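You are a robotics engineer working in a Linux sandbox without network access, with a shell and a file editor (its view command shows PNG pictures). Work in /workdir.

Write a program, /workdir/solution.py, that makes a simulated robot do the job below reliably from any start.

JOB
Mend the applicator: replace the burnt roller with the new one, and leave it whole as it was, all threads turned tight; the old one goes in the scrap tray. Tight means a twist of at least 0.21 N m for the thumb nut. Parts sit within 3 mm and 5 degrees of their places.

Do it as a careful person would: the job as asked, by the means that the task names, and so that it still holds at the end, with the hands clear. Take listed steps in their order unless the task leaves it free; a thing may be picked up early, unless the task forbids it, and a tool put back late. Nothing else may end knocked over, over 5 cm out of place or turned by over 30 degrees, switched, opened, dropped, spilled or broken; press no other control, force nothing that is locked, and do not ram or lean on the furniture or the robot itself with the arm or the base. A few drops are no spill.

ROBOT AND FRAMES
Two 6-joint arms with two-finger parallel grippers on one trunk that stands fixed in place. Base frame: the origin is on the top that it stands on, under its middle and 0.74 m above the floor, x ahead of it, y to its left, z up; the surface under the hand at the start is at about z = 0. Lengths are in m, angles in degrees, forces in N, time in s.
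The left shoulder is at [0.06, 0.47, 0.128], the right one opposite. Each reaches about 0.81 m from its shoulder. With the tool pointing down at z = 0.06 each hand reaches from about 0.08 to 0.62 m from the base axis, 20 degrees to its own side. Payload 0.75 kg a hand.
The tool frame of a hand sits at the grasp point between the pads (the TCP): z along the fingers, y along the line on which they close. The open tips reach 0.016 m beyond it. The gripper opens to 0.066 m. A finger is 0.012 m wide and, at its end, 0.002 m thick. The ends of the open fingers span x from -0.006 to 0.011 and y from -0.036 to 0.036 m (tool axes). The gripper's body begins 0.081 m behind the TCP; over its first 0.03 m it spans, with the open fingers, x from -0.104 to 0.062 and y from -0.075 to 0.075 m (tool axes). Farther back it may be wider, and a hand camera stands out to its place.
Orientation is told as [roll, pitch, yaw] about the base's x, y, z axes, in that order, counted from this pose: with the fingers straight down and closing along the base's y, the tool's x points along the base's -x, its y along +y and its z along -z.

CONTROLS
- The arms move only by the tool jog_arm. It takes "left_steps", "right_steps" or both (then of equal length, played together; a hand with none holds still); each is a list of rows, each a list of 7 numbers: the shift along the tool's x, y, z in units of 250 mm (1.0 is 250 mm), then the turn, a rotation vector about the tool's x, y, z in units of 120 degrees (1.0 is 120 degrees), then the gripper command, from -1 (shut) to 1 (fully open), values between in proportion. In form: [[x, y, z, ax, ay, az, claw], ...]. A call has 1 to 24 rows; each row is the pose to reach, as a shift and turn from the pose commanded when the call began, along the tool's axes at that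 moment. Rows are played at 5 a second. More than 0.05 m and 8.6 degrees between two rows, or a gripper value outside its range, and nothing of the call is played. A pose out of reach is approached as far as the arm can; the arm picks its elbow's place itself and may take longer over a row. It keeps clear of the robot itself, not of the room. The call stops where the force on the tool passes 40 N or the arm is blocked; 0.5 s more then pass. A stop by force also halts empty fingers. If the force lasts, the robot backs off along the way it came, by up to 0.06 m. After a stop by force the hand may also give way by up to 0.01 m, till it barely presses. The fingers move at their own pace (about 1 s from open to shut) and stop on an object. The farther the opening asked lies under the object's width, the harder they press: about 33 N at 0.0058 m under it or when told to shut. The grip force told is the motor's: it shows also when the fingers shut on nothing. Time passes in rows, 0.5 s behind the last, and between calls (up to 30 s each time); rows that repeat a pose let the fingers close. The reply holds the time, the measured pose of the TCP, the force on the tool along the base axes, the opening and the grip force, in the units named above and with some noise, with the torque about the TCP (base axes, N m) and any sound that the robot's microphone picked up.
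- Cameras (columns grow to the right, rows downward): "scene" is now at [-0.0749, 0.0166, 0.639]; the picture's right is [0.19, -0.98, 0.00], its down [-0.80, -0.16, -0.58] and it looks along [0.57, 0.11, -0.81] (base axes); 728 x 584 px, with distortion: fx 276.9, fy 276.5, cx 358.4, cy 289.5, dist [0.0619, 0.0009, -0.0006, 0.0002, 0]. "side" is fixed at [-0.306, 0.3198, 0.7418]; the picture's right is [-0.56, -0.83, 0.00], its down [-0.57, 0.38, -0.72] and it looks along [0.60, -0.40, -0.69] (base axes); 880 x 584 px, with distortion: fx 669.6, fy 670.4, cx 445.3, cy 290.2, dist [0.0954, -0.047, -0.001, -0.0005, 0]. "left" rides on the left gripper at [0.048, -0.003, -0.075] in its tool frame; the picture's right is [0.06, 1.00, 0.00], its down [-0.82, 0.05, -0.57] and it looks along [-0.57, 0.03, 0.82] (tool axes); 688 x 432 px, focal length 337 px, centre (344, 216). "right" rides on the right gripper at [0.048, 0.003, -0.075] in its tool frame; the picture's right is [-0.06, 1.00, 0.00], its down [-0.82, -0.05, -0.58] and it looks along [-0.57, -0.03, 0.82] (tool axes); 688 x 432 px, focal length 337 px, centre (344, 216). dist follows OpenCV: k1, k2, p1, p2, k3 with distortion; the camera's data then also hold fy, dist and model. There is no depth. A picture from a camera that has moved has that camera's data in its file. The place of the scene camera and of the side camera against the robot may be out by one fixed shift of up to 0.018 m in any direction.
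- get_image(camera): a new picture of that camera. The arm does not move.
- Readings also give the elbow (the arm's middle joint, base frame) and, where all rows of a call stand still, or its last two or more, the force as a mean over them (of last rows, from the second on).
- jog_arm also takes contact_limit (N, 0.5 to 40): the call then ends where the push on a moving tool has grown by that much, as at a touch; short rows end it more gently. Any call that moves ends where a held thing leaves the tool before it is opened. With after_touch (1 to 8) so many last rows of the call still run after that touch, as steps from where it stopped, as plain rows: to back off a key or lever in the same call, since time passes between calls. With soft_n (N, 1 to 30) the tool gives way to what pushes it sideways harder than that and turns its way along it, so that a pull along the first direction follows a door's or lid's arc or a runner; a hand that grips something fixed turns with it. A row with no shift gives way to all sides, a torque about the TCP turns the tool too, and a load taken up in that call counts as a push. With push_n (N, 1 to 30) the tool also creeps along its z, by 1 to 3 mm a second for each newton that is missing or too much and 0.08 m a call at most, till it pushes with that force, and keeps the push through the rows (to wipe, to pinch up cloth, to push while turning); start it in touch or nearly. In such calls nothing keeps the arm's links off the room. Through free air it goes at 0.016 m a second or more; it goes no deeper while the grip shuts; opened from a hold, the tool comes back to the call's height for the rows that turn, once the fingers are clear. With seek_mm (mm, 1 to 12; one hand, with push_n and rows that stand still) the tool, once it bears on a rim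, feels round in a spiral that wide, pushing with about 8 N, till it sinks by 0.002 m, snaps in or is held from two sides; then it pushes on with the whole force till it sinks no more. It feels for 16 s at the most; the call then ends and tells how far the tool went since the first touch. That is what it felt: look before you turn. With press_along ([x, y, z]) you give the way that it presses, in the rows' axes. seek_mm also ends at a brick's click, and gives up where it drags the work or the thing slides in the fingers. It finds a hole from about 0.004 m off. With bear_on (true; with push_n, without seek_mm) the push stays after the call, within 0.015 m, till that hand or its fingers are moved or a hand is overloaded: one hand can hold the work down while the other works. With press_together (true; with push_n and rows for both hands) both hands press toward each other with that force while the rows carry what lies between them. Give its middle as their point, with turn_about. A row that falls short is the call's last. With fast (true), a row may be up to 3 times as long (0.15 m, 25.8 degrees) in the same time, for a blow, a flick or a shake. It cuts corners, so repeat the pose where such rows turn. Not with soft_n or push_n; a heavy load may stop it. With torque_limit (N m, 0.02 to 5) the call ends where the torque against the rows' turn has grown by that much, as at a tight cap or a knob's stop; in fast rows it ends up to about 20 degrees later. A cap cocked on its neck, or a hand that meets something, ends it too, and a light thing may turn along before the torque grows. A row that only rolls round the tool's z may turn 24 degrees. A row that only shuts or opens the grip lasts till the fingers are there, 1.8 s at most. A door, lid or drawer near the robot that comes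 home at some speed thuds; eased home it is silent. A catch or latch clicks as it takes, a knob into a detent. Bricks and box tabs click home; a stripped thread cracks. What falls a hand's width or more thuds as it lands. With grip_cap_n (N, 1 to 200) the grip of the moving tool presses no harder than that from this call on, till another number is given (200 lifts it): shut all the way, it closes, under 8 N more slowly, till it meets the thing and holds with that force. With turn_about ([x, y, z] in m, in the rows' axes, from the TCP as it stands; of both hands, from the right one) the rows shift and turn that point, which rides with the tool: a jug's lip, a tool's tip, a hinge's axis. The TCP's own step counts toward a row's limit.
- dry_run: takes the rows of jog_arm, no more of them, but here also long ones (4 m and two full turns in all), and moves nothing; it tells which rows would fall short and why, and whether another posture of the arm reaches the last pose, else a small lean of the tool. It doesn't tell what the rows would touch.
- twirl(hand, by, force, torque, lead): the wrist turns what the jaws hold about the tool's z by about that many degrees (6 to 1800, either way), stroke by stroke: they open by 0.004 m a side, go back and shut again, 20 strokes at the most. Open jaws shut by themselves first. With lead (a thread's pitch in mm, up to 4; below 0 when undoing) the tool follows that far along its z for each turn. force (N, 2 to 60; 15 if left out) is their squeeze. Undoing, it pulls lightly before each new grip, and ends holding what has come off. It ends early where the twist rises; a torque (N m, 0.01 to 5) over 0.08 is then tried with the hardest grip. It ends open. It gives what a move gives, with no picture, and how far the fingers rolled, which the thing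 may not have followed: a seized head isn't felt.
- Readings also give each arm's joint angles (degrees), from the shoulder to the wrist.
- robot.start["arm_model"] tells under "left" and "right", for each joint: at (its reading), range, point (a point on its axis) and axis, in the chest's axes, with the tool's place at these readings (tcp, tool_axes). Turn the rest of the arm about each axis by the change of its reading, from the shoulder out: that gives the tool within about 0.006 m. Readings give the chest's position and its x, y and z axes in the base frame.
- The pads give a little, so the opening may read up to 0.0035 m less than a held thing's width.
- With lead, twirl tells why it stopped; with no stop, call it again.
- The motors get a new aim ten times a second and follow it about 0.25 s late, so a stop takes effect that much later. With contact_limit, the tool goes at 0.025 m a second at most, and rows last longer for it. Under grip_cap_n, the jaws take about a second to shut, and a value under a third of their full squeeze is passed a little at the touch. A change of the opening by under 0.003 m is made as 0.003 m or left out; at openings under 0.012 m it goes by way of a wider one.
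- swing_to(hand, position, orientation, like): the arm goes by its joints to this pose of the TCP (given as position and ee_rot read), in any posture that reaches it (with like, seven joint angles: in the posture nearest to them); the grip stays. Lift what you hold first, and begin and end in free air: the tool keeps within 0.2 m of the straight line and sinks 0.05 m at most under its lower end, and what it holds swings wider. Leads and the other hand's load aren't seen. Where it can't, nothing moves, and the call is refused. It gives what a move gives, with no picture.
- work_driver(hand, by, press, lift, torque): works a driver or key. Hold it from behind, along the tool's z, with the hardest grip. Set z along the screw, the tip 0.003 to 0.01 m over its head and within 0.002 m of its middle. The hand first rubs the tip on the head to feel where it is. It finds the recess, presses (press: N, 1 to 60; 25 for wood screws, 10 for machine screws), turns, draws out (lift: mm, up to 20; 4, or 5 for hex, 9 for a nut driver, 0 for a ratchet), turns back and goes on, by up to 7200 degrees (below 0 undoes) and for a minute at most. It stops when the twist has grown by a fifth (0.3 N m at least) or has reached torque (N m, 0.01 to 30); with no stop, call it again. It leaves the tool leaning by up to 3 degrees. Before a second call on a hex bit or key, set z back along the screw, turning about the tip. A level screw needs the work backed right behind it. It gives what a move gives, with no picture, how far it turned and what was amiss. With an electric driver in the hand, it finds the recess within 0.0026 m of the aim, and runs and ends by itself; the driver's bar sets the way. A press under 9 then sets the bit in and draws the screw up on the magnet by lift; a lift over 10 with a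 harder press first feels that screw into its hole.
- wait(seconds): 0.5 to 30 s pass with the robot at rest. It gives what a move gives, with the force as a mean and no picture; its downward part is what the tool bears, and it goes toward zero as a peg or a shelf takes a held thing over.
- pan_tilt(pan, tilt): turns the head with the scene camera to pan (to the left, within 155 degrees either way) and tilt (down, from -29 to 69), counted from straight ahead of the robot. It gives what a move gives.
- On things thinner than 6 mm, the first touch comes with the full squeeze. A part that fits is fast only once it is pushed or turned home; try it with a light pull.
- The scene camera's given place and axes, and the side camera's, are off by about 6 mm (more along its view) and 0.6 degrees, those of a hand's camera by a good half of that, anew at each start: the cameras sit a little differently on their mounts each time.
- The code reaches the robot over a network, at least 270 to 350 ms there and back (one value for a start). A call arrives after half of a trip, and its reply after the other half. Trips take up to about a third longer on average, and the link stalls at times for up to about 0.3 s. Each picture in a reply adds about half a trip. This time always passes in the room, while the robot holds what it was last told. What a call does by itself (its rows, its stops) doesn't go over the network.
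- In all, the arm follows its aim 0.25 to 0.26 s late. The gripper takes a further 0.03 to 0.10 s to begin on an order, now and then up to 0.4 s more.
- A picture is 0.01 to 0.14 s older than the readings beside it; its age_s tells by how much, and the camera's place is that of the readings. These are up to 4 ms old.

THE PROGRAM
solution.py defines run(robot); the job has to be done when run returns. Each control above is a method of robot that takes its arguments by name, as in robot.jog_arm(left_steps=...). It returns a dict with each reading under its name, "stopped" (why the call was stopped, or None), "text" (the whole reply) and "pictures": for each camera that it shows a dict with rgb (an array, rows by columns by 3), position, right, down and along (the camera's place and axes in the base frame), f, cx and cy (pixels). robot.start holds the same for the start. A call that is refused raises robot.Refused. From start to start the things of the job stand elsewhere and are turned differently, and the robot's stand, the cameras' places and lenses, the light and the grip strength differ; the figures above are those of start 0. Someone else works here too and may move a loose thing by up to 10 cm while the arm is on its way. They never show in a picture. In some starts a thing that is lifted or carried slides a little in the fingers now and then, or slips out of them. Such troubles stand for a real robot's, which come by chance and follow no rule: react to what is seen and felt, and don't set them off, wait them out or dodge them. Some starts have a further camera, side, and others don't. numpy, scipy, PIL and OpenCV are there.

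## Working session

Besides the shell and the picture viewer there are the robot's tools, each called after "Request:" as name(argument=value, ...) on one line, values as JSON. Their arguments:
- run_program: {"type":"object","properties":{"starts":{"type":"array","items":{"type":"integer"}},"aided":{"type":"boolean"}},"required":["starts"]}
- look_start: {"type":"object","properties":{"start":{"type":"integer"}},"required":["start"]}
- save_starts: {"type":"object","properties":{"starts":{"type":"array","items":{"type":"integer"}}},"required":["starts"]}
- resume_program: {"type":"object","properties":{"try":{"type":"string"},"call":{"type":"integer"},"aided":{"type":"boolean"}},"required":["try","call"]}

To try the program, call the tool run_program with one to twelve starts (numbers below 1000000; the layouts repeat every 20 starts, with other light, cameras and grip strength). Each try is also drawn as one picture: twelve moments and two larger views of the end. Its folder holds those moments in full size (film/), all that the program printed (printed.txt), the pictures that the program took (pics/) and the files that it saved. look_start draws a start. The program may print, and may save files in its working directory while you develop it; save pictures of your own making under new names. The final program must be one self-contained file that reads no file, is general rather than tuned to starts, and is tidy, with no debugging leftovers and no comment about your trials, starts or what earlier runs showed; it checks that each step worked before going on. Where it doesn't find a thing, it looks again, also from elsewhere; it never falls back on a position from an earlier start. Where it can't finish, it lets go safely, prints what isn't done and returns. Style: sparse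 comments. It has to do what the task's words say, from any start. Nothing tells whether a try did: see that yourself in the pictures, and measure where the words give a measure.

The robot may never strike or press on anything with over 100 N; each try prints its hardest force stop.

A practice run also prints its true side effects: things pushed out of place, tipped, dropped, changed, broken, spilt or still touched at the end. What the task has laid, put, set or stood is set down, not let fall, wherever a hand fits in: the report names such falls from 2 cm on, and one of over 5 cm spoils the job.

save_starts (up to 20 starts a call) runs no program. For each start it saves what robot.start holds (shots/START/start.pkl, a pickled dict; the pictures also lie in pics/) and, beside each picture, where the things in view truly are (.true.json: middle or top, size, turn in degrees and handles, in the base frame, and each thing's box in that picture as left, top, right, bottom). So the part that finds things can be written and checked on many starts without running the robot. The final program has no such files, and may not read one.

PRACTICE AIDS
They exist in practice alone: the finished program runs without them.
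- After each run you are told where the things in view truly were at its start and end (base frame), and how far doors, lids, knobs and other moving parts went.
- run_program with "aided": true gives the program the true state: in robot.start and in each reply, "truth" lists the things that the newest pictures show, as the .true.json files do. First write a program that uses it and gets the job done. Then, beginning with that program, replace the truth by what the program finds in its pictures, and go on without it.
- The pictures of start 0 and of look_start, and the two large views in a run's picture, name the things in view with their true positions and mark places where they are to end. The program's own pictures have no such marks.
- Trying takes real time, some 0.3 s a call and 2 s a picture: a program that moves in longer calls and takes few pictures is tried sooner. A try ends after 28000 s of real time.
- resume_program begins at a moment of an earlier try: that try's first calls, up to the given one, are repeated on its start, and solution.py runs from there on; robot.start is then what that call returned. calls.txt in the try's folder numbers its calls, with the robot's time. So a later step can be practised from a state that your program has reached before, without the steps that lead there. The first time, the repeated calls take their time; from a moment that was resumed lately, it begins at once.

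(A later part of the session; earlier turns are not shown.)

```bash
cd /workdir; cat src/a_geom.py src/b_shapes.py src/c_models.py
```

```text
"""Replace the burnt roller of the glue applicator.

The head camera finds things roughly. The hand cameras fit outline models to the applicator and its parts,
which also calibrates each arm. Shapes are given in mm, poses in m, angles in degrees.
"""
import cv2
import numpy as np
from numpy.linalg import inv, norm
from scipy.spatial.transform import Rotation

MM = 1e-3
UP = np.array([0., 0., 1.])
FINGERS_DOWN = np.diag([-1., 1., -1.])


class Trouble(Exception):
    """A step that did not work."""


class Slip(Trouble):
    """A held part is gone."""


# ---------------------------------------------------------------- poses

def pose(R=None, p=(0, 0, 0)):
    T = np.eye(4)
    if R is not None:
        T[:3, :3] = R
    T[:3, 3] = p
    return T


def turn(vector):
    return Rotation.from_rotvec(vector, degrees=True).as_matrix()


def turn_of(R):
    return Rotation.from_matrix(R[:3, :3]).as_rotvec(degrees=True)


def apply(T, points):
    return np.asarray(points) @ T[:3, :3].T + T[:3, 3]


def unit(v):
    return v / np.maximum(norm(v, axis=-1, keepdims=True), 1e-12)


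def standing(x, y, z=0., yaw=0.):
    return pose(turn(UP * yaw), (x, y, z))


def facing(x, y, z, yaw):
    """A tool with the fingers down and its camera looking toward yaw."""
    return standing(x, y, z, yaw) @ pose(FINGERS_DOWN)


def raised(T, height):
    return pose(None, UP * height) @ T


def yaw_of(T):
    return np.degrees(np.arctan2(T[1, 0], T[0, 0]))


def lean_of(T):
    return np.degrees(np.arccos(np.clip(T[2, 2], -1, 1)))


def wrap(angle, period=360):
    return (angle + period / 2) % period - period / 2


def gap(A, B):
    """Shift (mm) and turn that lead from pose A to pose B, in the outer frame."""
    return np.r_[(B[:3, 3] - A[:3, 3]) / MM, turn_of(B[:3, :3] @ A[:3, :3].T)]


def between(A, B, share):
    d = gap(A, B) * share
    return pose(turn(d[3:]) @ A[:3, :3], A[:3, 3] + d[:3] * MM)


def nudge(x, pivot):
    R = turn(x[3:])
    return pose(R, x[:3] * MM + pivot - R @ pivot)


def squared_up(columns):
    u, _, vt = np.linalg.svd(np.column_stack(columns))
    return u @ vt


# ---------------------------------------------------------------- shapes

def segment(p, q, step):
    n = int(max(2, norm(q - p) / step))
    return p + (np.arange(n) + 0.5)[:, None] / n * (q - p), np.tile(unit(q - p), (n, 1))


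class Lines:
    def __init__(self, *corners):
        self.corners = np.array(corners, float) * MM

    def edges(self, eye, step):
        return [segment(p, q, step) for p, q in zip(self.corners, self.corners[1:])]

    def hides(self, points, eye):
        return np.zeros(len(points), bool)

    def distance(self, points):
        return np.ones(len(points))


class Ring(Lines):
    """A circle drawn on a level face that looks up (facing 1) or down (facing -1)."""

    def __init__(self, x, y, z, r, facing=1):
        self.middle, self.r, self.facing = np.array([x, y, z]) * MM, r * MM, facing

    def edges(self, eye, step):
        if (eye[2] - self.middle[2]) * self.facing < 0:
            return []
        a = np.linspace(0, 2 * np.pi, int(max(10, 2 * np.pi * self.r / step)), endpoint=False)
        out = np.column_stack([np.cos(a), np.sin(a), 0 * a])
        return [(self.middle + self.r * out, np.cross(UP, out))]


class Box:
    def __init__(self, x, y, z, drawn=True):
        self.lo, self.hi = np.array([x, y, z], float).T * MM
        self.drawn = drawn

    def edges(self, eye, step):
        ends, facing = np.array([self.lo, self.hi]), np.array([eye < self.lo, eye > self.hi])
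        found = []
        for a, b in ((0, 1), (1, 2), (2, 0)) if self.drawn else ():
            for i, j in ((0, 0), (0, 1), (1, 0), (1, 1)):
                if facing[i, a] or facing[j, b]:
                    line = ends.copy()
                    line[:, a], line[:, b] = ends[i, a], ends[j, b]
                    found.append(segment(*line, step))
        return found

    def hides(self, points, eye):
        d = eye - points + 1e-12
        a, b = (self.lo + 2e-4 - points) / d, (self.hi - 2e-4 - points) / d
        near, far = np.minimum(a, b).max(1), np.maximum(a, b).min(1)
        return (near < far) & (far > 0) & (near < 1)

    def distance(self, points):
        d = np.maximum(self.lo - points, points - self.hi)
        return norm(np.maximum(d, 0), axis=1) + np.minimum(d.max(1), 0)


class Cylinder:
    def __init__(self, x, y, z, r, drawn=True):
        self.xy, self.z, self.r = np.array([x, y]) * MM, np.array(z) * MM, r * MM
        self.rims = [Ring(x, y, level, r, facing=0) for level in z]
        self.drawn = drawn

    def edges(self, eye, step):
        if not self.drawn:
            return []
        found = [edge for rim in self.rims for edge in rim.edges(eye, step)]
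        d = eye[:2] - self.xy
        if norm(d) > 1.05 * self.r:
            for a in np.arctan2(d[1], d[0]) + np.array([-1, 1]) * np.arccos(self.r / norm(d)):
                xy = self.xy + self.r * np.array([np.cos(a), np.sin(a)])
                found.append(segment(np.r_[xy, self.z[0]], np.r_[xy, self.z[1]], step))
        return found

    def hides(self, points, eye):
        d = eye - points + 1e-12
        a, b = (self.z[0] + 1e-4 - points[:, 2]) / d[:, 2], (self.z[1] - 1e-4 - points[:, 2]) / d[:, 2]
        near, far = np.maximum(np.minimum(a, b), 0), np.minimum(np.maximum(a, b), 1)
        o, d = points[:, :2] - self.xy, d[:, :2]
        t = np.clip(-(o * d).sum(1) / (d * d).sum(1), near, far)
        return (near < far) & (norm(o + t[:, None] * d, axis=1) < self.r - 1e-4)

    def distance(self, points):
        d = np.column_stack([norm(points[:, :2] - self.xy, axis=1) - self.r,
                             np.maximum(self.z[0] - points[:, 2], points[:, 2] - self.z[1])])
        return norm(np.maximum(d, 0), axis=1) + np.minimum(d.max(1), 0)



class Placed:
    """A shape set somewhere in another frame."""

    def __init__(self, shape, T):
        self.shape, self.T, self.back = shape, T, inv(T)

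    def edges(self, eye, step):
        return [(apply(self.T, p), d @ self.T[:3, :3].T) for p, d in self.shape.edges(apply(self.back, eye), step)]

    def hides(self, points, eye):
        return self.shape.hides(apply(self.back, points), apply(self.back, eye))

    def distance(self, points):
        return self.shape.distance(apply(self.back, points))


def placed(shapes, T):
    return [Placed(shape, T) for shape in shapes]


def distance(shapes, points):
    return np.min([shape.distance(points) for shape in shapes], axis=0)

# The applicator's frame: on the table under the roller's shaft, y toward the glue pot.
MACHINE = [
    Box((-60, 60), (-110.4, 149.4), (0, 7), drawn=False),
    Lines((-60, -110.4, 7), (60, -110.4, 7), (60, 149.4, 7), (-60, 149.4, 7), (-60, -110.4, 7)),
    Box((-35.6, 35.6), (-87.8, 121.3), (7, 29.6)),
    Box((-13.3, 13.3), (-84, -34.5), (30, 87)),
    Box((-10.8, 10.8), (22.3, 49.4), (30, 38)),
    Cylinder(0, 84.2, (30, 74), 32.9),
    Cylinder(0, 84.2, (74, 76.5), 35.8, drawn=False), Ring(0, 84.2, 76.8, 36.1),
    Cylinder(0, 84.2, (77, 91.7), 5.7, drawn=False), Ring(0, 84.2, 91.7, 5.9),
    *[Ring(x, y, 10, r) for x in (-48, 48) for y in (-98.5, 138) for r in (2.7, 6)],
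    Cylinder(0, 0, (34, 95), 5), Ring(0, 0, 98, 3.65), Ring(0, 0, 34, 12),
    Cylinder(0, -46, (87, 110), 3.7), Ring(0, -46, 113, 3),
    Cylinder(0, -74, (87, 94), 3), Ring(0, -74, 97, 2),
]
ROLLER = [Cylinder(0, 0, (0.8, 51.2), 18), Ring(0, 0, 52, 17.2), Ring(0, 0, 52, 6.2), Ring(0, 0, 51.25, 5.4),
          Ring(0, 0, 0, 6.2, -1)]
BRIDGE = [Box((-12.8, 12.8), (-49, 49), (0, 12)),
          *[Ring(0, y, z, r, facing) for y, r in ((35, 5.5), (-11, 4.6), (-39, 3.6)) for z, facing in ((12, 1), (0, -1))]]
NUT = [Cylinder(0, 0, (6, 20), 15.2), Cylinder(0, 0, (0, 6), 8.6), Ring(0, 0, 20, 4.25), Ring(0, 0, 0, 4.25, -1)]
TRAY = [Lines(*[(x * 64.5, y * 54.5, 30) for x, y in ((-1, -1), (1, -1), (1, 1), (-1, 1), (-1, -1))]),
        Lines(*[(x * 64.5, y * 54.5, 0) for x, y in ((-1, -1), (1, -1), (1, 1), (-1, 1), (-1, -1))]),
        *[Box((x - 1.5, x + 1.5), (-54.5, 54.5), (0, 30), drawn=False) for x in (-63, 63)],
        *[Box((-64.5, 64.5), (y - 1.5, y + 1.5), (0, 30), drawn=False) for y in (-53, 53)],
        Box((-64.5, 64.5), (-54.5, 54.5), (0, 4), drawn=False)]
LEAFLET = [Lines((-210, 0, 0), (210, 0, 0), (210, 152, 265), (-210, 152, 265), (-210, 0, 0)),
           Placed(Box((-210, 210), (1, 90), (0, 305), drawn=False), pose(turn((-29.8, 0, 0))))]
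STAND = [Cylinder(0, 0, (0, 45), 48), Cylinder(0, 0, (45, 100), 38),
         Placed(Cylinder(0, 0, (0, 450), 24), pose(turn((0, -18, 0)), (0, 0, 0.09))),
         Cylinder(60, 470, (0, 30), 115), Cylinder(60, -470, (0, 30), 115),
         Cylinder(60, 470, (0, 180), 65), Cylinder(60, -470, (0, 180), 65)]

# Outline of a finger as its hand camera sees it: tool x, distance outward from the pad, tool z.
FINGER = np.array([(15.25, 14.9, -15), (9.4, 1.85, 14.8), (9.4, 0.1, 14.8), (-0.3, 0.05, 14.8), (-18.6, 5.1, -35)])


def hand_points(width):
    """Points on the hand's surface in the tool's frame, and the room that each needs."""
    fingers = [(x, side * (width / 2 / MM + out), z) for side in (-1, 1)
               for z, back, front, thick in ((16, 0, 9.4, 2), (8, -3, 11, 5), (0, -6, 12, 8.5), (-15, -11, 15, 15),
                                             (-35, -19, 19, 22), (-60, -22, 22, 30))
               for x in (back, front) for out in (0, thick)]
    rail = [(x, y, z) for x in (-30, 30) for y in range(-75, 76, 25) for z in (-81, -111)]
    camera = [(x, y, z) for x in (36, 62) for y in (-15, 15) for z in (-62, -100)]
    bracket = [(x, y, z) for x in (-55, -80, -104) for y in (-30, 30) for z in (-100, -145)]
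    wrist = [(x, y, z) for x in (-35, 35) for y in (-35, 35) for z in (-150, -220)]
    points = np.array(fingers + rail + camera + bracket + wrist) * MM
    return points, np.interp(points[:, 2], [-0.06, 0], [0.008, 0.001])
```

```bash
cd /workdir; cat src/d_vision.py src/e_arm.py
```

```text
# ---------------------------------------------------------------- outline fitting

class View:
    """One picture. Poses given to it lead from a thing's frame to the camera's."""

    def __init__(self, picture):
        self.rgb = np.asarray(picture['rgb'], np.float32)
        self.smooth = cv2.GaussianBlur(self.rgb, (0, 0), 0.8)
        self.size = np.array(self.rgb.shape[1::-1])
        self.f = np.array([picture['f'], picture.get('fy', picture['f'])])
        self.centre = np.array([picture['cx'], picture['cy']]) - 0.5
        self.dist = np.array(picture.get('dist', np.zeros(5)), float)
        self.told = pose(squared_up([picture[k] for k in ('right', 'down', 'along')]), picture['position'])
        self.camera, self.doubt = self.told, 3.  # doubt: about the camera's height, in mm
        self.blind = np.zeros(self.rgb.shape[:2], bool)
        self.ridges = self.table = None

    def project(self, points):
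        q = points[..., :2] / np.maximum(points[..., 2:], 1e-3)
        if self.dist.any():
            k1, k2, p1, p2, k3 = self.dist
            q = np.clip(q, -2, 2)
            x, y = q[..., 0], q[..., 1]
            r = x * x + y * y
            s = 1 + r * (k1 + r * (k2 + r * k3))
            q = np.stack([x * s + 2 * p1 * x * y + p2 * (r + 2 * x * x),
                          y * s + p1 * (r + 2 * y * y) + 2 * p2 * x * y], -1)
        return q * self.f + self.centre

    def pixels(self, world_points):
        return self.project(apply(inv(self.camera), world_points))

    def on_level(self, pixels, z):
        """World points at height z that these pixels show."""
        q = (np.reshape(pixels, (-1, 1, 2)) - self.centre) / self.f
        q = cv2.undistortPoints(q, np.eye(3), self.dist).reshape(-1, 2)
        d = np.column_stack([q, np.ones(len(q))]) @ self.camera[:3, :3].T
        return self.camera[:3, 3] + d * (z - self.camera[2, 3]) / np.minimum(d[:, 2:], -1e-3)

    def sample(self, uv, image=None):
        uv = uv.astype(np.float32)
        return cv2.remap(self.smooth if image is None else image, uv[..., 0], uv[..., 1], cv2.INTER_LINEAR,
                         borderMode=cv2.BORDER_REPLICATE)

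    def sees(self, uv):
        ij = np.clip(uv.round().astype(int), 0, self.size - 1)
        return (uv > 3).all(-1) & (uv < self.size - 4).all(-1) & ~self.blind[ij[..., 1], ij[..., 0]]

    def mask(self, points):
        """Leave out what these world points enclose."""
        seen = apply(inv(self.camera), points)
        uv = self.project(seen[seen[:, 2] > 0.03])
        if len(uv) > 2:
            self.blind |= cv2.fillConvexPoly(np.zeros(self.blind.shape, np.uint8), cv2.convexHull(uv.astype(np.int32)), 1) > 0

    def colours(self, points):
        """Colours of those points (in the camera's frame) that are in the picture."""
        uv = self.project(points)
        uv = uv[(points[:, 2] > 0.02) & self.sees(uv)]
        return self.sample(uv[None])[0] if len(uv) else np.zeros((0, 3))

    def tints(self, points):
        """Brightness, redness and yellowness against the table, as logarithms."""
        if self.table is None:
            grid = np.mgrid[0.05:0.42:0.015, -0.35:0.36:0.015, 0:1].reshape(3, -1).T
            colours = self.colours(apply(inv(self.camera), grid))
            if len(colours) < 20:
                colours = self.smooth[::20, ::20].reshape(-1, 3)
            self.table = np.median(colours[colours.sum(1) >= np.percentile(colours.sum(1), 40)], axis=0)
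        r, g, b = np.log((self.colours(points) + 3) / (self.table + 3)).T
        return np.column_stack([g, r - g, g - b])

    def outline(self, shapes, T, others=(), spacing=5.):
        """Visible edge points of the shapes, with their pixels and normals."""
        eye = inv(T)[:3, 3]
        step = spacing * np.clip(norm(eye) * 0.85, 0.07, 0.8) / self.f[0]
        points, along = (np.concatenate(x) for x in zip(*[e for s in shapes for e in s.edges(eye, step)]))
        seen = apply(T, points)
        keep = (seen[:, 2] > 0.02) & self.sees(self.project(seen))
        for group, place in [(shapes, T), *others]:
            local, eye = apply(inv(place), seen), inv(place)[:3, 3]
            for shape in group:
                keep &= ~shape.hides(local, eye)
        points, uv = points[keep], self.project(seen[keep])
        tangent = unit(self.project(apply(T, points + 1e-4 * along[keep])) - uv)
        return points, uv, tangent[:, ::-1] * [1, -1]

    def crossings(self, uv, normal, reach):
        """Offsets and strengths of the picture's edges along each normal."""
        s = np.arange(-reach - 1.5, reach + 1.6, 0.5)
        line = uv[:, None] + s[:, None] * normal[:, None]
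        beside = (normal[:, ::-1] * [1, -1])[:, None]
        colour = sum(self.sample(line + k * beside) for k in (-1.2, 0, 1.2)) / 3
        g = norm(colour[:, 2:] - colour[:, :-2], axis=2) / np.sqrt(colour[:, 1:-1].mean(2) + 15)
        a, b, c = g[:, :-2], g[:, 1:-1], g[:, 2:]
        peak = (b > a) & (b >= c)
        g = b * peak
        strength = g ** 2 / (g ** 2 + 1) * np.sqrt(g / (g.max(1, keepdims=True) + 1e-6))
        return s[2:-2] + 0.25 * peak * (a - c) / np.minimum(a - 2 * b + c, -1e-6), strength

    def best_shifts(self, uv, normal, reach, count=3):
        """Shifts in the picture that lay an outline best on edges of the same direction."""
        if self.ridges is None:
            soft = cv2.GaussianBlur(self.rgb, (0, 0), 1.6)
            scale = 8 * np.sqrt(soft.mean(2, keepdims=True) + 15)
            gx, gy = cv2.Sobel(soft, -1, 1, 0) / scale, cv2.Sobel(soft, -1, 0, 1) / scale
            xx, xy, yy = (gx * gx).sum(2), (gx * gy).sum(2), (gy * gy).sum(2)
            angles = np.arange(12, dtype=np.float32) * np.pi / 12
            g = [np.sqrt(np.abs(xx * c * c + 2 * xy * c * s + yy * s * s)) for c, s in zip(np.cos(angles), np.sin(angles))]
            g = [np.maximum(g[k] - g[k - 6], 0) * ~self.blind for k in range(12)]
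            self.ridges = [np.pad(x / (x + 0.5), 80) for x in g]
        reach = int(min(reach, 80))
        side, corners = 2 * reach + 1, uv.round().astype(int) + 80 - reach
        kinds = np.round(np.arctan2(normal[:, 1], normal[:, 0]) * 12 / np.pi).astype(int) % 12
        score = sum(self.ridges[k][v:v + side, u:u + side] for (u, v), k in zip(corners, kinds)) / len(uv)
        tops = np.argwhere(score >= cv2.dilate(score, np.ones((9, 9), np.uint8)))
        tops = tops[np.argsort(-score[tuple(tops.T)])[:count]]
        return [(score[v, u], np.array([u, v]) - reach) for v, u in tops]


class Fit:
    """Pose of shapes in a view, drawn toward a guess.

    slack is how far the guess may be off: shifts (mm) and turns about the pivot, in the shapes' own axes.
    quality is the share of the outline that lies on edges.
    """

    def __init__(self, view, shapes, guess, slack, pivot=(0, 0, 0), others=()):
        self.view, self.shapes, self.guess, self.others = view, shapes, guess, others
        self.slack, self.pivot = np.array(slack, float), np.array(pivot, float)
        self.T, self.quality, self.count = guess, 0., 0

    def at(self, x):
        return self.guess @ nudge(x, self.pivot)

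    def flow(self, x, points):
        uv = self.view.project(apply(self.at(x), points))
        return np.stack([self.view.project(apply(self.at(x + 0.01 * e), points)) - uv for e in np.eye(6)], -1) / 0.01

    def refine(self, x=np.zeros(6), widths=(5, 3, 2, 1.5, 1, 1, 0.8)):
        for width in widths:
            points, uv, normal = self.view.outline(self.shapes, self.at(x), self.others)
            if len(points) < 8:
                return self
            offset, strength = self.view.crossings(uv, normal, np.ceil(2.5 * width + 1))
            J = np.einsum('nij,ni->nj', self.flow(x, points), normal)
            dx = np.zeros(6)
            for _ in range(3):
                w = strength * np.exp(-0.5 * ((offset - (J @ dx)[:, None]) / width) ** 2)
                total = w.sum(1)
                trust = total / (total + 0.3) / (2 * width) ** 2
                aim = (w * offset).sum(1) / (total + 1e-9)
                dx = np.linalg.solve(J.T @ (J * trust[:, None]) + np.diag(self.slack ** -2),
                                     J.T @ (trust * aim) - x / self.slack ** 2)
            x = x + dx
        hits = (strength * (np.abs(offset - (J @ dx)[:, None]) < 1.2)).max(1)
        if hits.mean() > self.quality:
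            self.T, self.quality, self.count, self.x = self.at(x), hits.mean(), len(points), x
            self.points, self.hits = points, hits
        return self

    @property
    def pose(self):
        return self.view.camera @ self.T

    def tint(self):
        middle = self.points.mean(0)
        tints = self.view.tints(apply(self.T, middle + 0.65 * (self.points - middle)))
        return np.median(tints, axis=0) if len(tints) else np.full(3, np.inf)

    def search(self, reach, starts=(np.zeros(6),), tries=3):
        seeds = []
        for start in starts:
            points, uv, normal = self.view.outline(self.shapes, self.at(start), self.others, spacing=7.)
            if len(points) < 8:
                continue
            middle = points.mean(0)
            for score, shift in self.view.best_shifts(uv, normal, reach):
                goal, x = self.view.project(apply(self.at(start), middle)) + shift, start
                for _ in range(2):
                    J, give = self.flow(x, middle), self.slack ** 2 * [1, 1, 1, 1, 1, 0]
                    miss = goal - self.view.project(apply(self.at(x), middle))
                    x = x + give * (J.T @ np.linalg.solve((J * give) @ J.T + 0.01 * np.eye(2), miss))
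                seeds.append((score, x))
        for _, x in sorted(seeds, key=lambda seed: -seed[0])[:tries]:
            self.refine(x, widths=(3, 2, 2, 1.5, 1, 1, 0.8))
        return self


def sightings(view, shapes, lie, spots, yaws, spread):
    """Likely places, best first, of a thing that lies level (lie is its pose over a spot) within spread of the spots."""
    back, found = inv(view.camera), []
    for x, y in spots:
        seen = apply(back, [x, y, lie[2, 3]])
        if seen[2] < 0.05 or not view.sees(view.project(seen)):
            continue
        for yaw in yaws:
            points, uv, normal = view.outline(shapes, back @ standing(x, y, 0, yaw) @ lie, spacing=4.)
            if len(points) < 10:
                continue
            middle = apply(standing(x, y, 0, yaw) @ lie, points.mean(0))
            for score, shift in view.best_shifts(uv, normal, spread * view.f[0] / seen[2] + 2, 2):
                step = view.on_level(view.pixels(middle) + shift, middle[2])[0] - middle
                if norm(step) < 2 * spread:
                    found.append((score * len(points) / (len(points) + 8), x + step[0], y + step[1], yaw))
    given = np.full((1, 3), np.inf)
    for _, *place in sorted(found, reverse=True):
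        if norm((given - place) * [1, 1, 0.6 * MM], axis=1).min() > 0.012:
            given = np.vstack([given, place])
            yield standing(place[0], place[1], 0, place[2]) @ lie


def variants(axis, values):
    return [np.eye(6)[axis] * value for value in values]


def finger_outline(side, width):
    return (FINGER + [0, width / 2 / MM, 0]) * [1, side, 1]


def finger_mask(view, mount, width):
    mask = np.zeros(view.blind.shape, np.uint8)
    for side in (-1, 1):
        top, a, b, c, low = view.project(apply(inv(mount), finger_outline(side, width) * MM))
        knee = a + (top - a) * 72 / (top - a)[1]
        corners = [a, b, c, c + 3 * (low - c), (side * 2000, 2000), (side * 2000, knee[1]), knee]
        cv2.fillPoly(mask, [np.round(corners).astype(np.int32)], 1)
    return cv2.dilate(mask, np.ones((7, 7), np.uint8)) > 0


def fit_mount(view, mount, width):
    """Where a hand camera truly sits, from the outline of the fingers."""
    shapes = []
    for side in (-1, 1):
        top, a, b, c, low = finger_outline(side, width)
        shapes += [Lines(top, a), Lines(b, c), Lines(b, c), Lines(c, low)]
    depths = [np.r_[mount[:3, 2] * d, 0, 0, 0] for d in np.arange(-12, 12.1, 1.5)]
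    fit = Fit(view, shapes, inv(mount), (3, 3, 5, 0.3, 0.3, 0.3), mount[:3, 3]).search(30, depths)
    return inv(fit.T), fit.quality



# ---------------------------------------------------------------- arms

JOINTS = [0, 1, 3, 4, 5, 6]
OPEN = 0.066


def tool_axes(rpy):
    return Rotation.from_euler('xyz', rpy, degrees=True).as_matrix() @ FINGERS_DOWN


class Chain:
    def __init__(self, model, chest):
        self.at, self.range = np.array(model['at'])[JOINTS], np.array(model['range'])[JOINTS]
        self.axes = unit(np.array(model['axis'])[JOINTS] @ chest[:3, :3].T)
        self.points = apply(chest, np.array(model['point'])[JOINTS])
        self.home = chest @ pose(squared_up(model['tool_axes']), model['tcp'])

    def links(self, q):
        T, axes, points = np.eye(4), [], []
        for axis, point, R in zip(self.axes, self.points, turn(self.axes * (q - self.at)[:, None])):
            axes.append(T[:3, :3] @ axis)
            points.append(apply(T, point))
            T = T @ pose(R, point - R @ point)
        return T @ self.home, np.array(axes), np.array(points)

    def tool(self, q):
        return self.links(q)[0]

    def solve(self, goal, q):
        """Joint angles for a pose, near q, or None."""
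        for _ in range(40):
            T, axes, points = self.links(q)
            miss = gap(T, goal)
            if np.abs(miss).max() < 0.01:
                return q
            J = np.hstack([np.radians(np.cross(axes, T[:3, 3] - points)) / MM, axes]).T
            step = np.linalg.solve(J.T @ J + 1e-4 * np.eye(6), J.T @ miss)
            q = q + step * min(1, 25 / np.abs(step).max())
        return None


class Arm:
    """One arm. Poses are true ones, as far as the calibration knows.

    A joint sticks while its command lies within a band round its angle, so each command leads by that band's edge.
    """

    def __init__(self, robot, name):
        self.robot, self.name, self.side = robot, name, 1 if name == 'left' else -1
        start = robot.start
        self.chain = Chain(start['arm_model'][name], pose(squared_up(start['chest axes']), start['chest position']))
        self.shoulder = self.chain.points[1]
        self.errors = np.zeros(12)  # of the joints' readings, and of the camera's mount
        self.claw, self.command, self.anchored = 1., None, False
        self.drift, self.way = np.zeros(6), np.zeros(6)
        self.held, self.hold = None, None  # the part in the fingers, and its pose in the tool's frame
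        self.read(start)
        self.mount = inv(self.chain.tool(self.q)) @ View(start['pictures'][name]).told
        self.rest = facing(self.shoulder[0] + 0.09, self.shoulder[1] - 0.19 * self.side, 0.26, -45 * self.side)

    def read(self, reply):
        told = pose(tool_axes(reply[self.name + '_ee_rot']), reply[self.name + '_position'])
        angles = np.array(reply[self.name + '_joint angles'])[JOINTS]
        exact = self.chain.solve(told, angles)
        self.q = angles if exact is None else exact
        self.width, self.squeeze = reply[self.name + '_grip_width'], reply[self.name + '_grasp_force']
        self.support, self.twist = reply[self.name + '_force'][2], -told[:3, 2] @ reply[self.name + '_moment']
        return reply

    def tool_at(self, q):
        return self.chain.tool(q + self.errors[:6])

    @property
    def tool(self):
        return self.tool_at(self.q)

    def camera(self, q, errors):
        return self.chain.tool(q + errors[:6]) @ nudge(errors[6:], UP * 0.01) @ self.mount

    def picture(self):
        return View(self.robot.get_image(camera=self.name)['pictures'][self.name])

    def look(self):
        view = self.picture()
        view.q, view.camera = self.q, self.camera(self.q, self.errors)
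        view.blind = finger_mask(view, self.mount, self.width)
        return view

    def hide_in(self, view):
        joints = self.chain.links(self.q + self.errors[:6])[2]
        ball = 0.045 * np.vstack([np.eye(3), -np.eye(3)])
        for a, b in ((1, 2), (2, 4)):
            view.mask(np.vstack([joints[a] + ball, joints[b] + ball]))
        view.mask(apply(self.tool, hand_points(self.width)[0]))

    def bearing(self, point):
        out = point - self.shoulder
        return np.degrees(np.arctan2(out[1], out[0]))

    def angles(self, goal, near=None):
        """Readings at which the tool is at this pose, or None."""
        wrist = apply(goal, -0.2 * UP)
        if norm(wrist - self.shoulder) > 0.62:
            return None
        if near is None:
            bearing = self.bearing(wrist)
            near = np.array([-self.side * bearing, 20, 60, 0, 100, 0])
            near[5] = -self.side * wrap(bearing - yaw_of(goal @ pose(FINGERS_DOWN)))
        q = self.chain.solve(goal, near + self.errors[:6])
        if q is None:
            return None
        q = q - self.errors[:6]
        margin = np.array([5, 3, 22, 5, 3, 5])
        return q if (q > self.chain.range[:, 0] + margin).all() and (q < self.chain.range[:, 1] - margin).all() else None

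    def band(self, q):
        reach = norm((self.chain.tool(q)[:3, 3] - self.shoulder)[:2])
        return (np.array([0, 0.12 - 3.07 * reach, -0.43, 0, 0.03, 0]) + self.drift,
                np.array([0.1, 0.2 + 1.9 * reach, 0.48, 0.04, 0.22, 0.1]))

    def at_ease(self):
        return self.chain.tool(self.q + self.band(self.q)[0])

    def anchor(self):
        """Make the command known again. Only in free air."""
        self.drift, self.way, self.anchored = np.zeros(6), np.zeros(6), True
        self.command = self.at_ease()
        rpy = Rotation.from_matrix(self.command[:3, :3] @ FINGERS_DOWN).as_euler('xyz', degrees=True)
        self.read(self.robot.swing_to(hand=self.name, position=self.command[:3, 3].tolist(), orientation=rpy.tolist(),
                                      like=np.insert(self.q, 2, 0).tolist()))

    def play(self, steps, claws=None, **options):
        """Play steps from the commanded pose. Tells why the call was stopped, if it was."""
        rows = [[*(step[:3, 3] / 0.25).tolist(), *(turn_of(step) / 120).tolist(), claw]
                for step, claw in zip(steps, claws or [self.claw] * len(steps))]
        return self.jog(rows, steps[-1], **options)

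    def jog(self, rows, step, **options):
        stopped = self.read(self.robot.jog_arm(**{self.name + '_steps': rows}, **options))['stopped']
        self.command = self.chain.tool(self.q) if stopped else self.command @ step
        self.anchored = self.anchored and not stopped
        if self.held and (self.width < self.held.width - 0.008 or stopped and 'left the tool' in stopped):
            raise Slip(f'the {self.held.name} slipped from the fingers')
        return stopped

    def line(self, *goals, pace=25., q=None):
        """Joint angles along straight lines through the goals, pace mm apart, or None."""
        q = self.q if q is None else q
        path, here = [], self.tool_at(q)
        for goal in goals:
            d = gap(here, goal)
            count = int(np.ceil(max(norm(d[:3]) / pace, norm(d[3:]) / 5.5, 0.5)))
            for k in range(1, count + 1):
                q = self.angles(between(here, goal, k / count), q)
                if q is None:
                    return None
                path.append(q)
            here = goal
        return path

    def sweep(self, start, end):
        """Joint angles from start to end, each joint at its own steady pace."""
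        tools = [self.tool_at(q) for q in np.linspace(start, end, 9)]
        steps = np.array([gap(a, b) for a, b in zip(tools, tools[1:])])
        count = 8 * max(norm(steps[:, :3], axis=1).max() / 22, norm(steps[:, 3:], axis=1).max() / 5.5)
        return list(np.linspace(start, end, int(count) + 2)[1:])

    def follow(self, path, free=True):
        last, commands = self.q, []
        for q in path:
            middle, half = self.band(q)
            moving = np.abs(q - last) > 0.02
            self.way = np.where(moving, np.sign(q - last), self.way)
            self.aim = q + middle + half * self.way
            commands.append(self.chain.tool(self.aim))
            last = np.where(moving, q, last)
        d = gap(self.command, commands[0])
        count = int(max(norm(d[:3]) / 45, norm(d[3:]) / 8)) + 1
        commands = [between(self.command, commands[0], k / count) for k in range(1, count)] + commands + commands[-1:]
        for k in range(0, len(commands), 24):
            stopped = self.play([inv(self.command) @ T for T in commands[k:k + 24]])
            if stopped:
                raise Trouble(f'the {self.name} arm was stopped: {stopped}')
        if free:
            self.drift = self.drift + 0.35 * np.clip(path[-1] - self.q, -1, 1)

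    def move(self, *goals, pace=25., free=True):
        """Go in straight lines through the goals. Tells by how much the tool is off the last one."""
        path = self.line(*goals, pace=pace)
        if path is None:
            raise Trouble(f'the {self.name} hand does not reach {goals[-1][:3, 3].round(2)}')
        self.follow(path, free)
        return gap(goals[-1], self.tool)

    def rise(self, height, pace=12.):
        """Go straight up, as far as the arm reaches. Tells by how much the tool falls short."""
        for share in np.arange(1, 0, -0.1):
            if self.line(raised(self.tool, height * share), pace=pace):
                return -self.move(raised(self.tool, height * share), pace=pace, free=False)[2] * MM
        return 0.

    def lower(self, goal, start, step, push):
        """Come down on the goal's vertical in steps till the tool bears on something. Tells how far above the goal."""
        free = max(self.support, 4.)
        for height in np.arange(start - step, -0.012, -step):
            miss = self.move(raised(goal, height), free=False)
            if self.support > free + push or miss[2] > 3 + push / 2:
                break
        return self.tool[2, 3] - goal[2, 3]

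    def roll(self, angle, pace=20., **options):
        """Turn about the tool's z alone."""
        count = int(np.ceil(abs(angle) / pace))
        rows = [[0., 0., 0., 0., 0., float(angle * k / count / 120), self.claw] for k in range(1, count + 1)]
        return self.jog(rows, pose(turn(UP * angle)), **options)

    def grip(self, width, force=200.):
        before, self.claw = self.claw, float(np.clip(2 * width / OPEN - 1, -1, 1))
        self.way = np.zeros(6)
        self.play([inv(self.command) @ self.at_ease()] * 3, [before, self.claw, self.claw], grip_cap_n=force)


class Calibration:
    """Errors of both arms and the applicator's place, fitted to all views of the applicator."""

    PIVOT = np.array([0, -0.02, 0.08])
    ARM_SLACK = np.array([2.5] * 6 + [0.7] * 3 + [0.35] * 3)

    def __init__(self, arms, rough):
        self.arms, self.rough, self.sights = arms, rough, []
        self.x = np.zeros(3 + 12 * len(arms))
        self.slack = np.r_[12, 12, 2, np.tile(self.ARM_SLACK, len(arms))]

    def place(self, x=None):
        x = self.x if x is None else x
        return self.rough @ standing(x[0] * MM, x[1] * MM, 0, x[2])

    def share(self, arm):
        return 3 + 12 * self.arms.index(arm) + np.arange(12)

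    def knows(self, arm):
        return sum(sight[0] is arm for sight in self.sights)

    def miss(self, x, arm, q, T):
        seen = inv(self.place(x)) @ arm.camera(q, x[self.share(arm)]) @ T
        return np.r_[(apply(seen, self.PIVOT) - self.PIVOT) / MM / 0.7, turn_of(seen) / 0.3]

    def add(self, arm, q, T):
        self.sights.append((arm, q, T))
        for _ in range(3):
            H, g = np.diag(self.slack ** -2), -self.x / self.slack ** 2
            for sight in self.sights:
                miss, used = self.miss(self.x, *sight), np.r_[0, 1, 2, self.share(sight[0])]
                J = np.zeros((6, len(self.x)))
                for k in used:
                    J[:, k] = (self.miss(self.x + 0.01 * np.eye(len(self.x))[k], *sight) - miss) / 0.01
                H, g = H + J.T @ J, g - J.T @ miss
            self.x = self.x + np.linalg.solve(H, g)
        for each in self.arms:
            each.errors = self.x[self.share(each)]
```

```bash
cd /workdir; cat src/f_world.py src/g_hands.py
```

```text
# ---------------------------------------------------------------- things

class Thing:
    """tint holds the least and the most brightness, redness and yellowness; yaws are the turns that look different."""

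    def __init__(self, name, shapes, tint, yaws, radius):
        self.name, self.shapes, self.tint, self.yaws, self.radius = name, shapes, np.array(tint), yaws, radius
        self.pose, self.last_seen, self.seated = None, None, False

    def lose(self):
        if self.pose is not None:
            self.last_seen = self.pose[:3, 3]
        self.pose, self.seated = None, False

    def looks_like(self, fit):
        if fit.quality < 0.35 or fit.count < 14:
            return False
        tint = fit.tint()
        return bool((self.tint[:, 0] < tint).all() and (tint < self.tint[:, 1]).all())


class Part(Thing):
    """A part that slides down pins to its seat, from entry above it. spot on the part goes to pad on the tool."""

    def __init__(self, name, shapes, tint, yaws, radius, seat, entry, width, spot, pad, tilts=(0,)):
        super().__init__(name, shapes, tint, yaws, radius)
        self.seat, self.entry, self.width, self.opening = standing(*seat), entry, width, width + 0.02
        self.round = len(yaws) == 1
        self.spins = [standing(0, 0, 0, yaw) for yaw in (range(0, 360, 15) if self.round else (0,))]
        self.grasps = [facing(*spot, yaw) @ pose(turn((0, tilt, 0))) @ pose(None, -np.array(pad))
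                       for yaw in ((0,) if self.round else (90, -90)) for tilt in tilts]
        self.points = np.concatenate([p for shape in shapes for p, _ in shape.edges(np.ones(3), 0.008)])
        self.rise = 0.  # how far above its seat it rests

    @property
    def rest(self):
        return raised(self.seat, self.rise)


def roller(name, tint):
    return Part(name, ROLLER, tint, [0], 0.018, (0, 0, 0.034), 0.064, 0.0358, (0, 0, 0.035), (0.003, 0, 0.002),
                (0, 10, -10, 20, -20, 30, -30))


class Bench:
    """What is known of the things on the table."""

    def __init__(self):
        self.machine = Thing('applicator', MACHINE, [(-9, 9)] * 3, range(-30, 31, 10), 0.15)
        self.leaflet = Thing('leaflet', LEAFLET, [(-0.6, 0.9), (-0.15, 0.1), (-0.22, 0.1)], range(-125, -54, 7), 0.21)
        self.tray = Thing('scrap tray', TRAY, [(-1.8, -0.2), (0.38, 1.4), (-0.3, 0.3)], range(0, 180, 12), 0.085)
        self.nut = Part('thumb nut', NUT, [(-2.8, -0.9), (-0.25, 0.15), (-0.35, 0.1)], [0], 0.016,
                        (0, -0.046, 0.099), 0.014, 0.0305, (0, 0, 0.014), (0, 0, 0.006))
        self.bridge = Part('bridge', BRIDGE, [(-1.6, 0.4), (0.03, 0.4), (0.27, 1.1)], range(0, 360, 15), 0.05,
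                           (0, -0.035, 0.087), 0.026, 0.0257, (0, 0.0115, 0.006), (0.0045, 0, 0.012))
        self.old = roller('burnt roller', [(-1.8, -0.2), (0.1, 0.55), (0.03, 0.55)])
        self.new = roller('new roller', [(-0.9, 0.6), (-0.2, 0.08), (-0.28, 0.08)])
        self.parts = [self.nut, self.bridge, self.old, self.new]
        self.nut.seated = self.bridge.seated = self.old.seated = True

    def set_machine(self, T):
        self.machine.pose = T
        for part in self.parts:
            if part.seated:
                part.pose = T @ part.rest

    def assembly(self, but=None):
        return MACHINE + [s for part in self.parts if part.seated and part is not but for s in placed(part.shapes, part.rest)]

    def things(self, but=None):
        return [thing for thing in (self.machine, self.leaflet, self.tray, *self.parts)
                if thing.pose is not None and thing is not but]

    def solids(self, but=None):
        return STAND + [Placed(shape, thing.pose) for thing in self.things(but) for shape in thing.shapes
                        if not isinstance(shape, Lines)]

    def before(self, view, but=None):
        """What may hide a thing in this view."""
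        return [(self.solids(but), inv(view.camera))]

    def bare(self, view, points, also=()):
        """The share of these points on the table, as far as they are in sight, that show bare table."""
        hidden = np.any([shape.hides(points, view.camera[:3, 3]) for shape in (*self.solids(), *also)], axis=0)
        tints = view.tints(apply(inv(view.camera), points[~hidden]))
        return (np.abs(tints - [-0.2, 0, 0]) < [0.55, 0.1, 0.12]).all(1).sum() / (len(tints) + 1)

    def find(self, view, thing, spots, spread):
        """The best fit of a thing that stands on the table near one of the spots, or None."""
        shapes = self.assembly() if thing is self.machine else thing.shapes
        solids, others, fits = self.solids(thing), self.before(view, thing), []
        for T in sightings(view, shapes, np.eye(4), spots, thing.yaws, spread):
            middle = apply(T, [(0, 0, 0.01)])
            if distance(solids, middle)[0] < 0.008 or any(s.hides(middle + 0.02 * UP, view.camera[:3, 3])[0] for s in solids):
                continue
            fit = Fit(view, shapes, inv(view.camera) @ T, (10, 10, view.doubt, 0.5, 0.5, 6), others=others)
            fits.append(fit.refine(widths=(3, 2, 1.5, 1, 1)))
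            if len(fits) == 10:
                break
        for fit in sorted(fits, key=lambda fit: -fit.quality * fit.count / (fit.count + 10)):
            around = circle(fit.pose[:3, 3], thing.radius + 0.012)
            if thing.looks_like(fit) and (thing not in self.parts or self.bare(view, around, placed(shapes, fit.pose)) > 0.5):
                return fit
        return None


def circle(middle, radius):
    a = np.linspace(0, 2 * np.pi, 24, endpoint=False)
    return np.column_stack([middle[0] + radius * np.cos(a), middle[1] + radius * np.sin(a), 0 * a])


def table_spots(step, x=(0, 0.56), y=(-0.45, 0.46)):
    return np.mgrid[x[0]:x[1]:step, y[0]:y[1]:step].reshape(2, -1).T


# ---------------------------------------------------------------- looking and handling

class Hands:
    """Finding, taking and setting down."""

    def __init__(self, robot):
        self.robot, self.bench = robot, Bench()
        self.arms = [Arm(robot, 'left'), Arm(robot, 'right')]
        self.calibration, self.overview = None, None
        self.head_fix = np.eye(4)

    # ------------------------------------------------------------ from afar

    def look_around(self, camera='scene'):
        view = View(self.robot.get_image(camera=camera)['pictures'][camera])
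        for arm in self.arms:
            arm.hide_in(view)
        return view

    def survey(self):
        bench = self.bench
        for arm in self.arms:
            arm.anchor()
            arm.mount, quality = fit_mount(View(self.robot.start['pictures'][arm.name]), arm.mount, arm.width)
            arm.follow(arm.sweep(arm.q, arm.angles(arm.rest)))
        view = self.look_around()
        view.doubt = 12.
        fit = bench.find(view, bench.machine, table_spots(0.1), 0.06)
        if fit is None:
            raise Trouble('the applicator was not found')
        bench.set_machine(standing(*fit.pose[:2, 3], 0, yaw_of(fit.pose)))
        self.head_fix = bench.machine.pose @ inv(fit.pose)
        view.camera, view.doubt = self.head_fix @ view.told, 3.
        self.overview = view
        for thing, spots, spread in ((bench.leaflet, table_spots(0.15, (0.3, 0.7)), 0.09), (bench.tray, table_spots(0.1), 0.06),
                                     (bench.new, table_spots(0.06), 0.036)):
            fit = bench.find(view, thing, spots, spread)
            thing.pose = None if fit is None else fit.pose
        self.calibration = Calibration(self.arms, bench.machine.pose)

    def search(self, thing):
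        for arm in self.arms:
            self.withdraw(arm)
        view = self.look_around()
        view.camera = self.head_fix @ view.told
        self.overview = view
        fit = self.bench.find(view, thing, table_spots(0.06), 0.036)
        if fit is not None:
            thing.pose = fit.pose
            return
        arm = self.nearest_arm()
        self.travel(arm, self.viewpoint(arm, apply(self.bench.machine.pose, (0, -0.02, 0)), 0.17, 30))
        view = arm.look()
        self.sight(arm, view)
        if thing in self.bench.parts and self.on_pins(view, thing) is not None:
            thing.seated = True
            self.sight(arm, view)
            return
        raise Trouble(f'the {thing.name} was not found')

    def nearest_arm(self):
        stud = (self.bench.machine.pose @ self.bench.nut.seat)[:3, 3]
        return min(self.arms, key=lambda arm: norm(arm.shoulder - stud))

    # ------------------------------------------------------------ from near

    def sight(self, arm, view):
        """Fit the applicator in a hand's view, and learn the arm's errors from it."""
        bench, known = self.bench, self.calibration.knows(arm)
        others = [(arm.held.shapes, inv(arm.mount) @ arm.hold)] if arm.held else []
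        slack, reach = [((12, 12, 10, 3, 3, 3), 70), ((4, 4, 4, 1.5, 1.5, 1.5), 30), ((2, 2, 2, 1, 1, 1), 16)][min(known, 2)]
        fit = Fit(view, bench.assembly(), inv(view.camera) @ self.calibration.place(), slack, Calibration.PIVOT, others)
        fit.search(reach, variants(5, (-4, 0, 4) if known == 0 else (0,)), tries=5 if known == 0 else 3)
        if fit.quality < 0.36 or fit.count < 80:
            raise Trouble(f'the {arm.name} hand does not make out the applicator')
        self.calibration.add(arm, view.q, fit.T)
        view.camera = arm.camera(view.q, arm.errors)
        bench.set_machine(fit.pose)
        return fit

    def on_pins(self, view, part):
        """How far above its seat a part is seen, or None."""
        machine = inv(view.camera) @ self.bench.machine.pose
        fit = Fit(view, part.shapes, machine @ part.seat, (0.4, 0.4, 8, 0.5, 0.5, 0.5), others=[(self.bench.assembly(part), machine)])
        for height in np.arange(0, 11, 2.5):
            fit.refine(np.eye(6)[2] * height, widths=(3, 2, 1.5, 1, 1))
        self.last = fit
        return fit.x[2] * MM if part.looks_like(fit) else None

    def viewpoint(self, arm, point, height, turned=0.):
        """A pose from which the hand's camera sees a point, turned away from looking straight outward."""
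        bearing = arm.bearing(point)
        for back in np.arange(0, 0.3, 0.02):
            T = standing(*point[:2], height, bearing) @ standing(-back, 0, 0, turned) @ facing(-0.02, 0, 0, 0)
            q = arm.angles(T)
            if q is not None and q[2] > 45:
                return T
        raise Trouble(f'the {arm.name} hand cannot look there')

    def calibrate(self, arm):
        for height, turned in ((0.21, 0), (0.18, 50), (0.165, -50))[self.calibration.knows(arm):]:
            self.travel(arm, self.viewpoint(arm, apply(self.bench.machine.pose, (0, -0.02, 0)), height, turned))
            self.sight(arm, arm.look())

    def spot(self, arm, view, thing, spread):
        """Renew a thing's pose from a hand's view."""
        if thing.seated:
            return self.sight(arm, view)
        others = self.bench.before(view, thing) + ([(arm.held.shapes, inv(arm.mount) @ arm.hold)] if arm.held else [])
        guess = inv(view.camera) @ thing.pose
        fit = Fit(view, thing.shapes, guess, (spread / MM, spread / MM, 2, 0.7, 0.7, 8), others=others)
        fit.search(spread * view.f[0] / norm(guess[:3, 3]) + 6, tries=4)
        if not thing.looks_like(fit):
            fit = self.bench.find(view, thing, table_spots(0.03, *(thing.pose[:2, 3:] + [-0.12, 0.13])), 0.02)
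        if fit is None:
            thing.lose()
            raise Trouble(f'the {thing.name} is not where it was')
        thing.pose = fit.pose
        return fit

    def see_hold(self, arm, view):
        """Renew how the held part sits in the fingers. It is taken to have tipped only if that fits clearly better."""
        shapes, pads = placed(arm.held.shapes, arm.hold), (0.002, 0, 0.006)
        level = Fit(view, shapes, inv(arm.mount), (3, 0.7, 3, 0.5, 0.5, 1.5), pads).search(30)
        tipped = Fit(view, shapes, inv(arm.mount), (5, 0.7, 5, 1.5, 8, 1.5), pads).search(40, variants(4, (-8, 0, 8)))
        fit = tipped if tipped.quality > level.quality + 0.07 else level
        if fit.quality < 0.35:
            raise Trouble(f'the {arm.held.name} cannot be made out in the fingers')
        arm.hold = arm.mount @ fit.T @ arm.hold
        return fit

    # ------------------------------------------------------------ moving

    def room(self, tools, width, solids, load=None):
        """The room to spare at each point of the hand and its load, at these poses."""
        points, needs = hand_points(width)
        if load is not None:
            points, needs = np.vstack([points, load]), np.r_[needs, np.full(len(load), 0.002)]
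        points = np.concatenate([apply(T, points) for T in tools])
        return np.minimum(distance(solids, points), points[:, 2] + 0.001) - np.tile(needs, len(tools))

    def travel(self, arm, goal):
        """Go to a pose in free air, no higher than needed."""
        for other in self.arms:
            if other is not arm:
                self.withdraw(other)
        if not arm.anchored:
            arm.anchor()
        solids = self.bench.solids(arm.held)
        load = apply(arm.hold, arm.held.points) if arm.held else None
        end, best = arm.angles(goal), (-np.inf, None)
        if end is None:
            raise Trouble(f'the {arm.name} hand does not reach {goal[:3, 3].round(2)}')
        for height in np.arange(min(arm.tool[2, 3], goal[2, 3]), 0.27, 0.02):
            up, down = self.climb(arm, arm.q, height), self.climb(arm, end, height)
            across = arm.sweep(up[-1], down[-1])
            room = self.room([arm.tool_at(q) for q in across], arm.width, solids, load).min()
            if room > best[0] + 0.002:
                best = room, up[1:] + across + down[-2::-1]
            if room > 0.012:
                break
        if best[0] < 0:
            raise Trouble(f'the {arm.name} hand has no free way')
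        arm.follow(best[1])

    def climb(self, arm, q, height):
        """Joint angles straight up to a height, or as far as the arm reaches."""
        path = [q]
        for rise in np.arange(0.02, height - arm.tool_at(q)[2, 3] + 0.015, 0.02):
            higher = arm.angles(raised(arm.tool_at(q), rise), path[-1])
            if higher is None:
                break
            path.append(higher)
        return path

    def withdraw(self, arm):
        if norm(gap(arm.tool, arm.rest)[:3]) > 40:
            self.travel(arm, arm.rest)

    def effort(self, arm, tool, lift, width, solids):
        """How awkward it is to come down to this pose from so far above it."""
        low = arm.angles(tool)
        high = None if low is None else arm.angles(raised(tool, lift), low)
        if high is None:
            return np.inf
        room = self.room([tool, raised(tool, lift / 2)], width, solids)
        if room.min() < 0:
            return np.inf
        return (np.exp(-room / 0.006).sum() / 20 + (25 / (high[2] - 11)) ** 2 * 3 + (low[5] / 170) ** 4
                + (lean_of(tool @ pose(FINGERS_DOWN)) / 25) ** 2)

    def plan(self, part, ends, lift):
        """The arm, the grasp and the tool's two poses that best bring a part to one of the ends."""
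        solids, options = self.bench.solids(part), []
        rise = part.entry - part.rise + 0.02 if part.seated else 0.05

        def best(arm, grasp, places, height):
            tools = [T @ spin @ grasp for T in places for spin in part.spins]
            efforts = [self.effort(arm, T, height, part.opening, solids) for T in tools]
            return min(efforts), tools[np.argmin(efforts)]

        for arm in self.arms:
            for grasp in part.grasps:
                first, start = best(arm, grasp, [part.pose], rise)
                if np.isfinite(first):
                    last, end = best(arm, grasp, ends, lift)
                    options.append((first + last, arm, grasp, start, end))
        options = [option for option in options if np.isfinite(option[0])]
        return min(options, key=lambda option: option[0])[1:] if options else None

    def take(self, arm, part, grasp, start):
        """Grip a part and lift it clear."""
        yaw = yaw_of(start @ inv(grasp))

        def tool(height):
            spin = standing(0, 0, 0, yaw - yaw_of(part.pose) if part.round else 0)
            return raised(part.pose @ spin @ grasp, height)

        self.calibrate(arm)
        arm.grip(OPEN if not part.seated else part.opening)
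        for height, spread in ((0.05, 0.003),) if part.seated else ((0.09, 0.025), (0.055, 0.006)):
            for _ in range(3):
                goal = tool(height)
                self.travel(arm, goal)
                self.spot(arm, arm.look(), part, spread)
                if norm(gap(goal, tool(height))[:2]) < 15:
                    break
        goal = tool(0)
        arm.move(tool(0.035), pace=10)
        if arm.move(tool(0.012), pace=8, free=False)[2] > 5 or arm.move(goal, pace=4, free=False)[2] > 5:
            raise Trouble(f'the fingers do not get down beside the {part.name}')
        arm.grip(0)
        if abs(arm.width - part.width) > 0.004:
            raise Trouble(f'the fingers missed the {part.name}')
        arm.held, arm.hold = part, inv(arm.tool) @ goal @ inv(grasp)
        arm.hold[1, 3] = inv(grasp)[1, 3]
        rise = part.entry - part.rise + 0.02 if part.seated else 0.05
        part.lose()
        if arm.rise(rise, pace=8) > 0.013:
            raise Trouble(f'the {part.name} sticks')
        self.see_hold(arm, arm.look())

    def let_go(self, arm, rise):
        part = arm.held
        part.pose, arm.held = arm.tool @ arm.hold, None
        arm.grip(part.opening)
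        arm.rise(rise)

    def set_down(self, arm, place):
        """Stand the held part on a level surface."""
        part = arm.held
        goal = place @ inv(arm.hold)
        arm.move(raised(goal, 0.02), pace=12)
        arm.move(raised(goal, 0.006), pace=5, free=False)
        height = arm.lower(goal, 0.006, 0.002, 4)
        if abs(height) > 0.006:
            raise Trouble(f'the {part.name} does not come to rest where it should')
        self.let_go(arm, 0.06)
        part.pose = place

    def free_spots(self, part, near, count=5):
        """Poses on bare table with room for the fingers, the nearest first."""
        bench, spots = self.bench, table_spots(0.03, (0.08, 0.4), (-0.36, 0.37))
        feet = np.column_stack([spots, np.full(len(spots), 0.005)])
        room = distance(bench.solids(part), feet) - part.radius
        cost = norm(spots - near, axis=1) + 3 * np.maximum(0.07 - room, 0)
        found = []
        for k in np.argsort(cost):
            disc = np.vstack([circle(feet[k], (part.radius + 0.025) * share) for share in (0.3, 0.65, 1)])
            if room[k] > 0.04 and bench.bare(self.overview, disc) > 0.85:
                found += [standing(*spots[k], 0, yaw) for yaw in ((0,) if part.round else (-60, -30, 0, 30, 60))]
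                count -= 1
                if not count:
                    break
        return found
```

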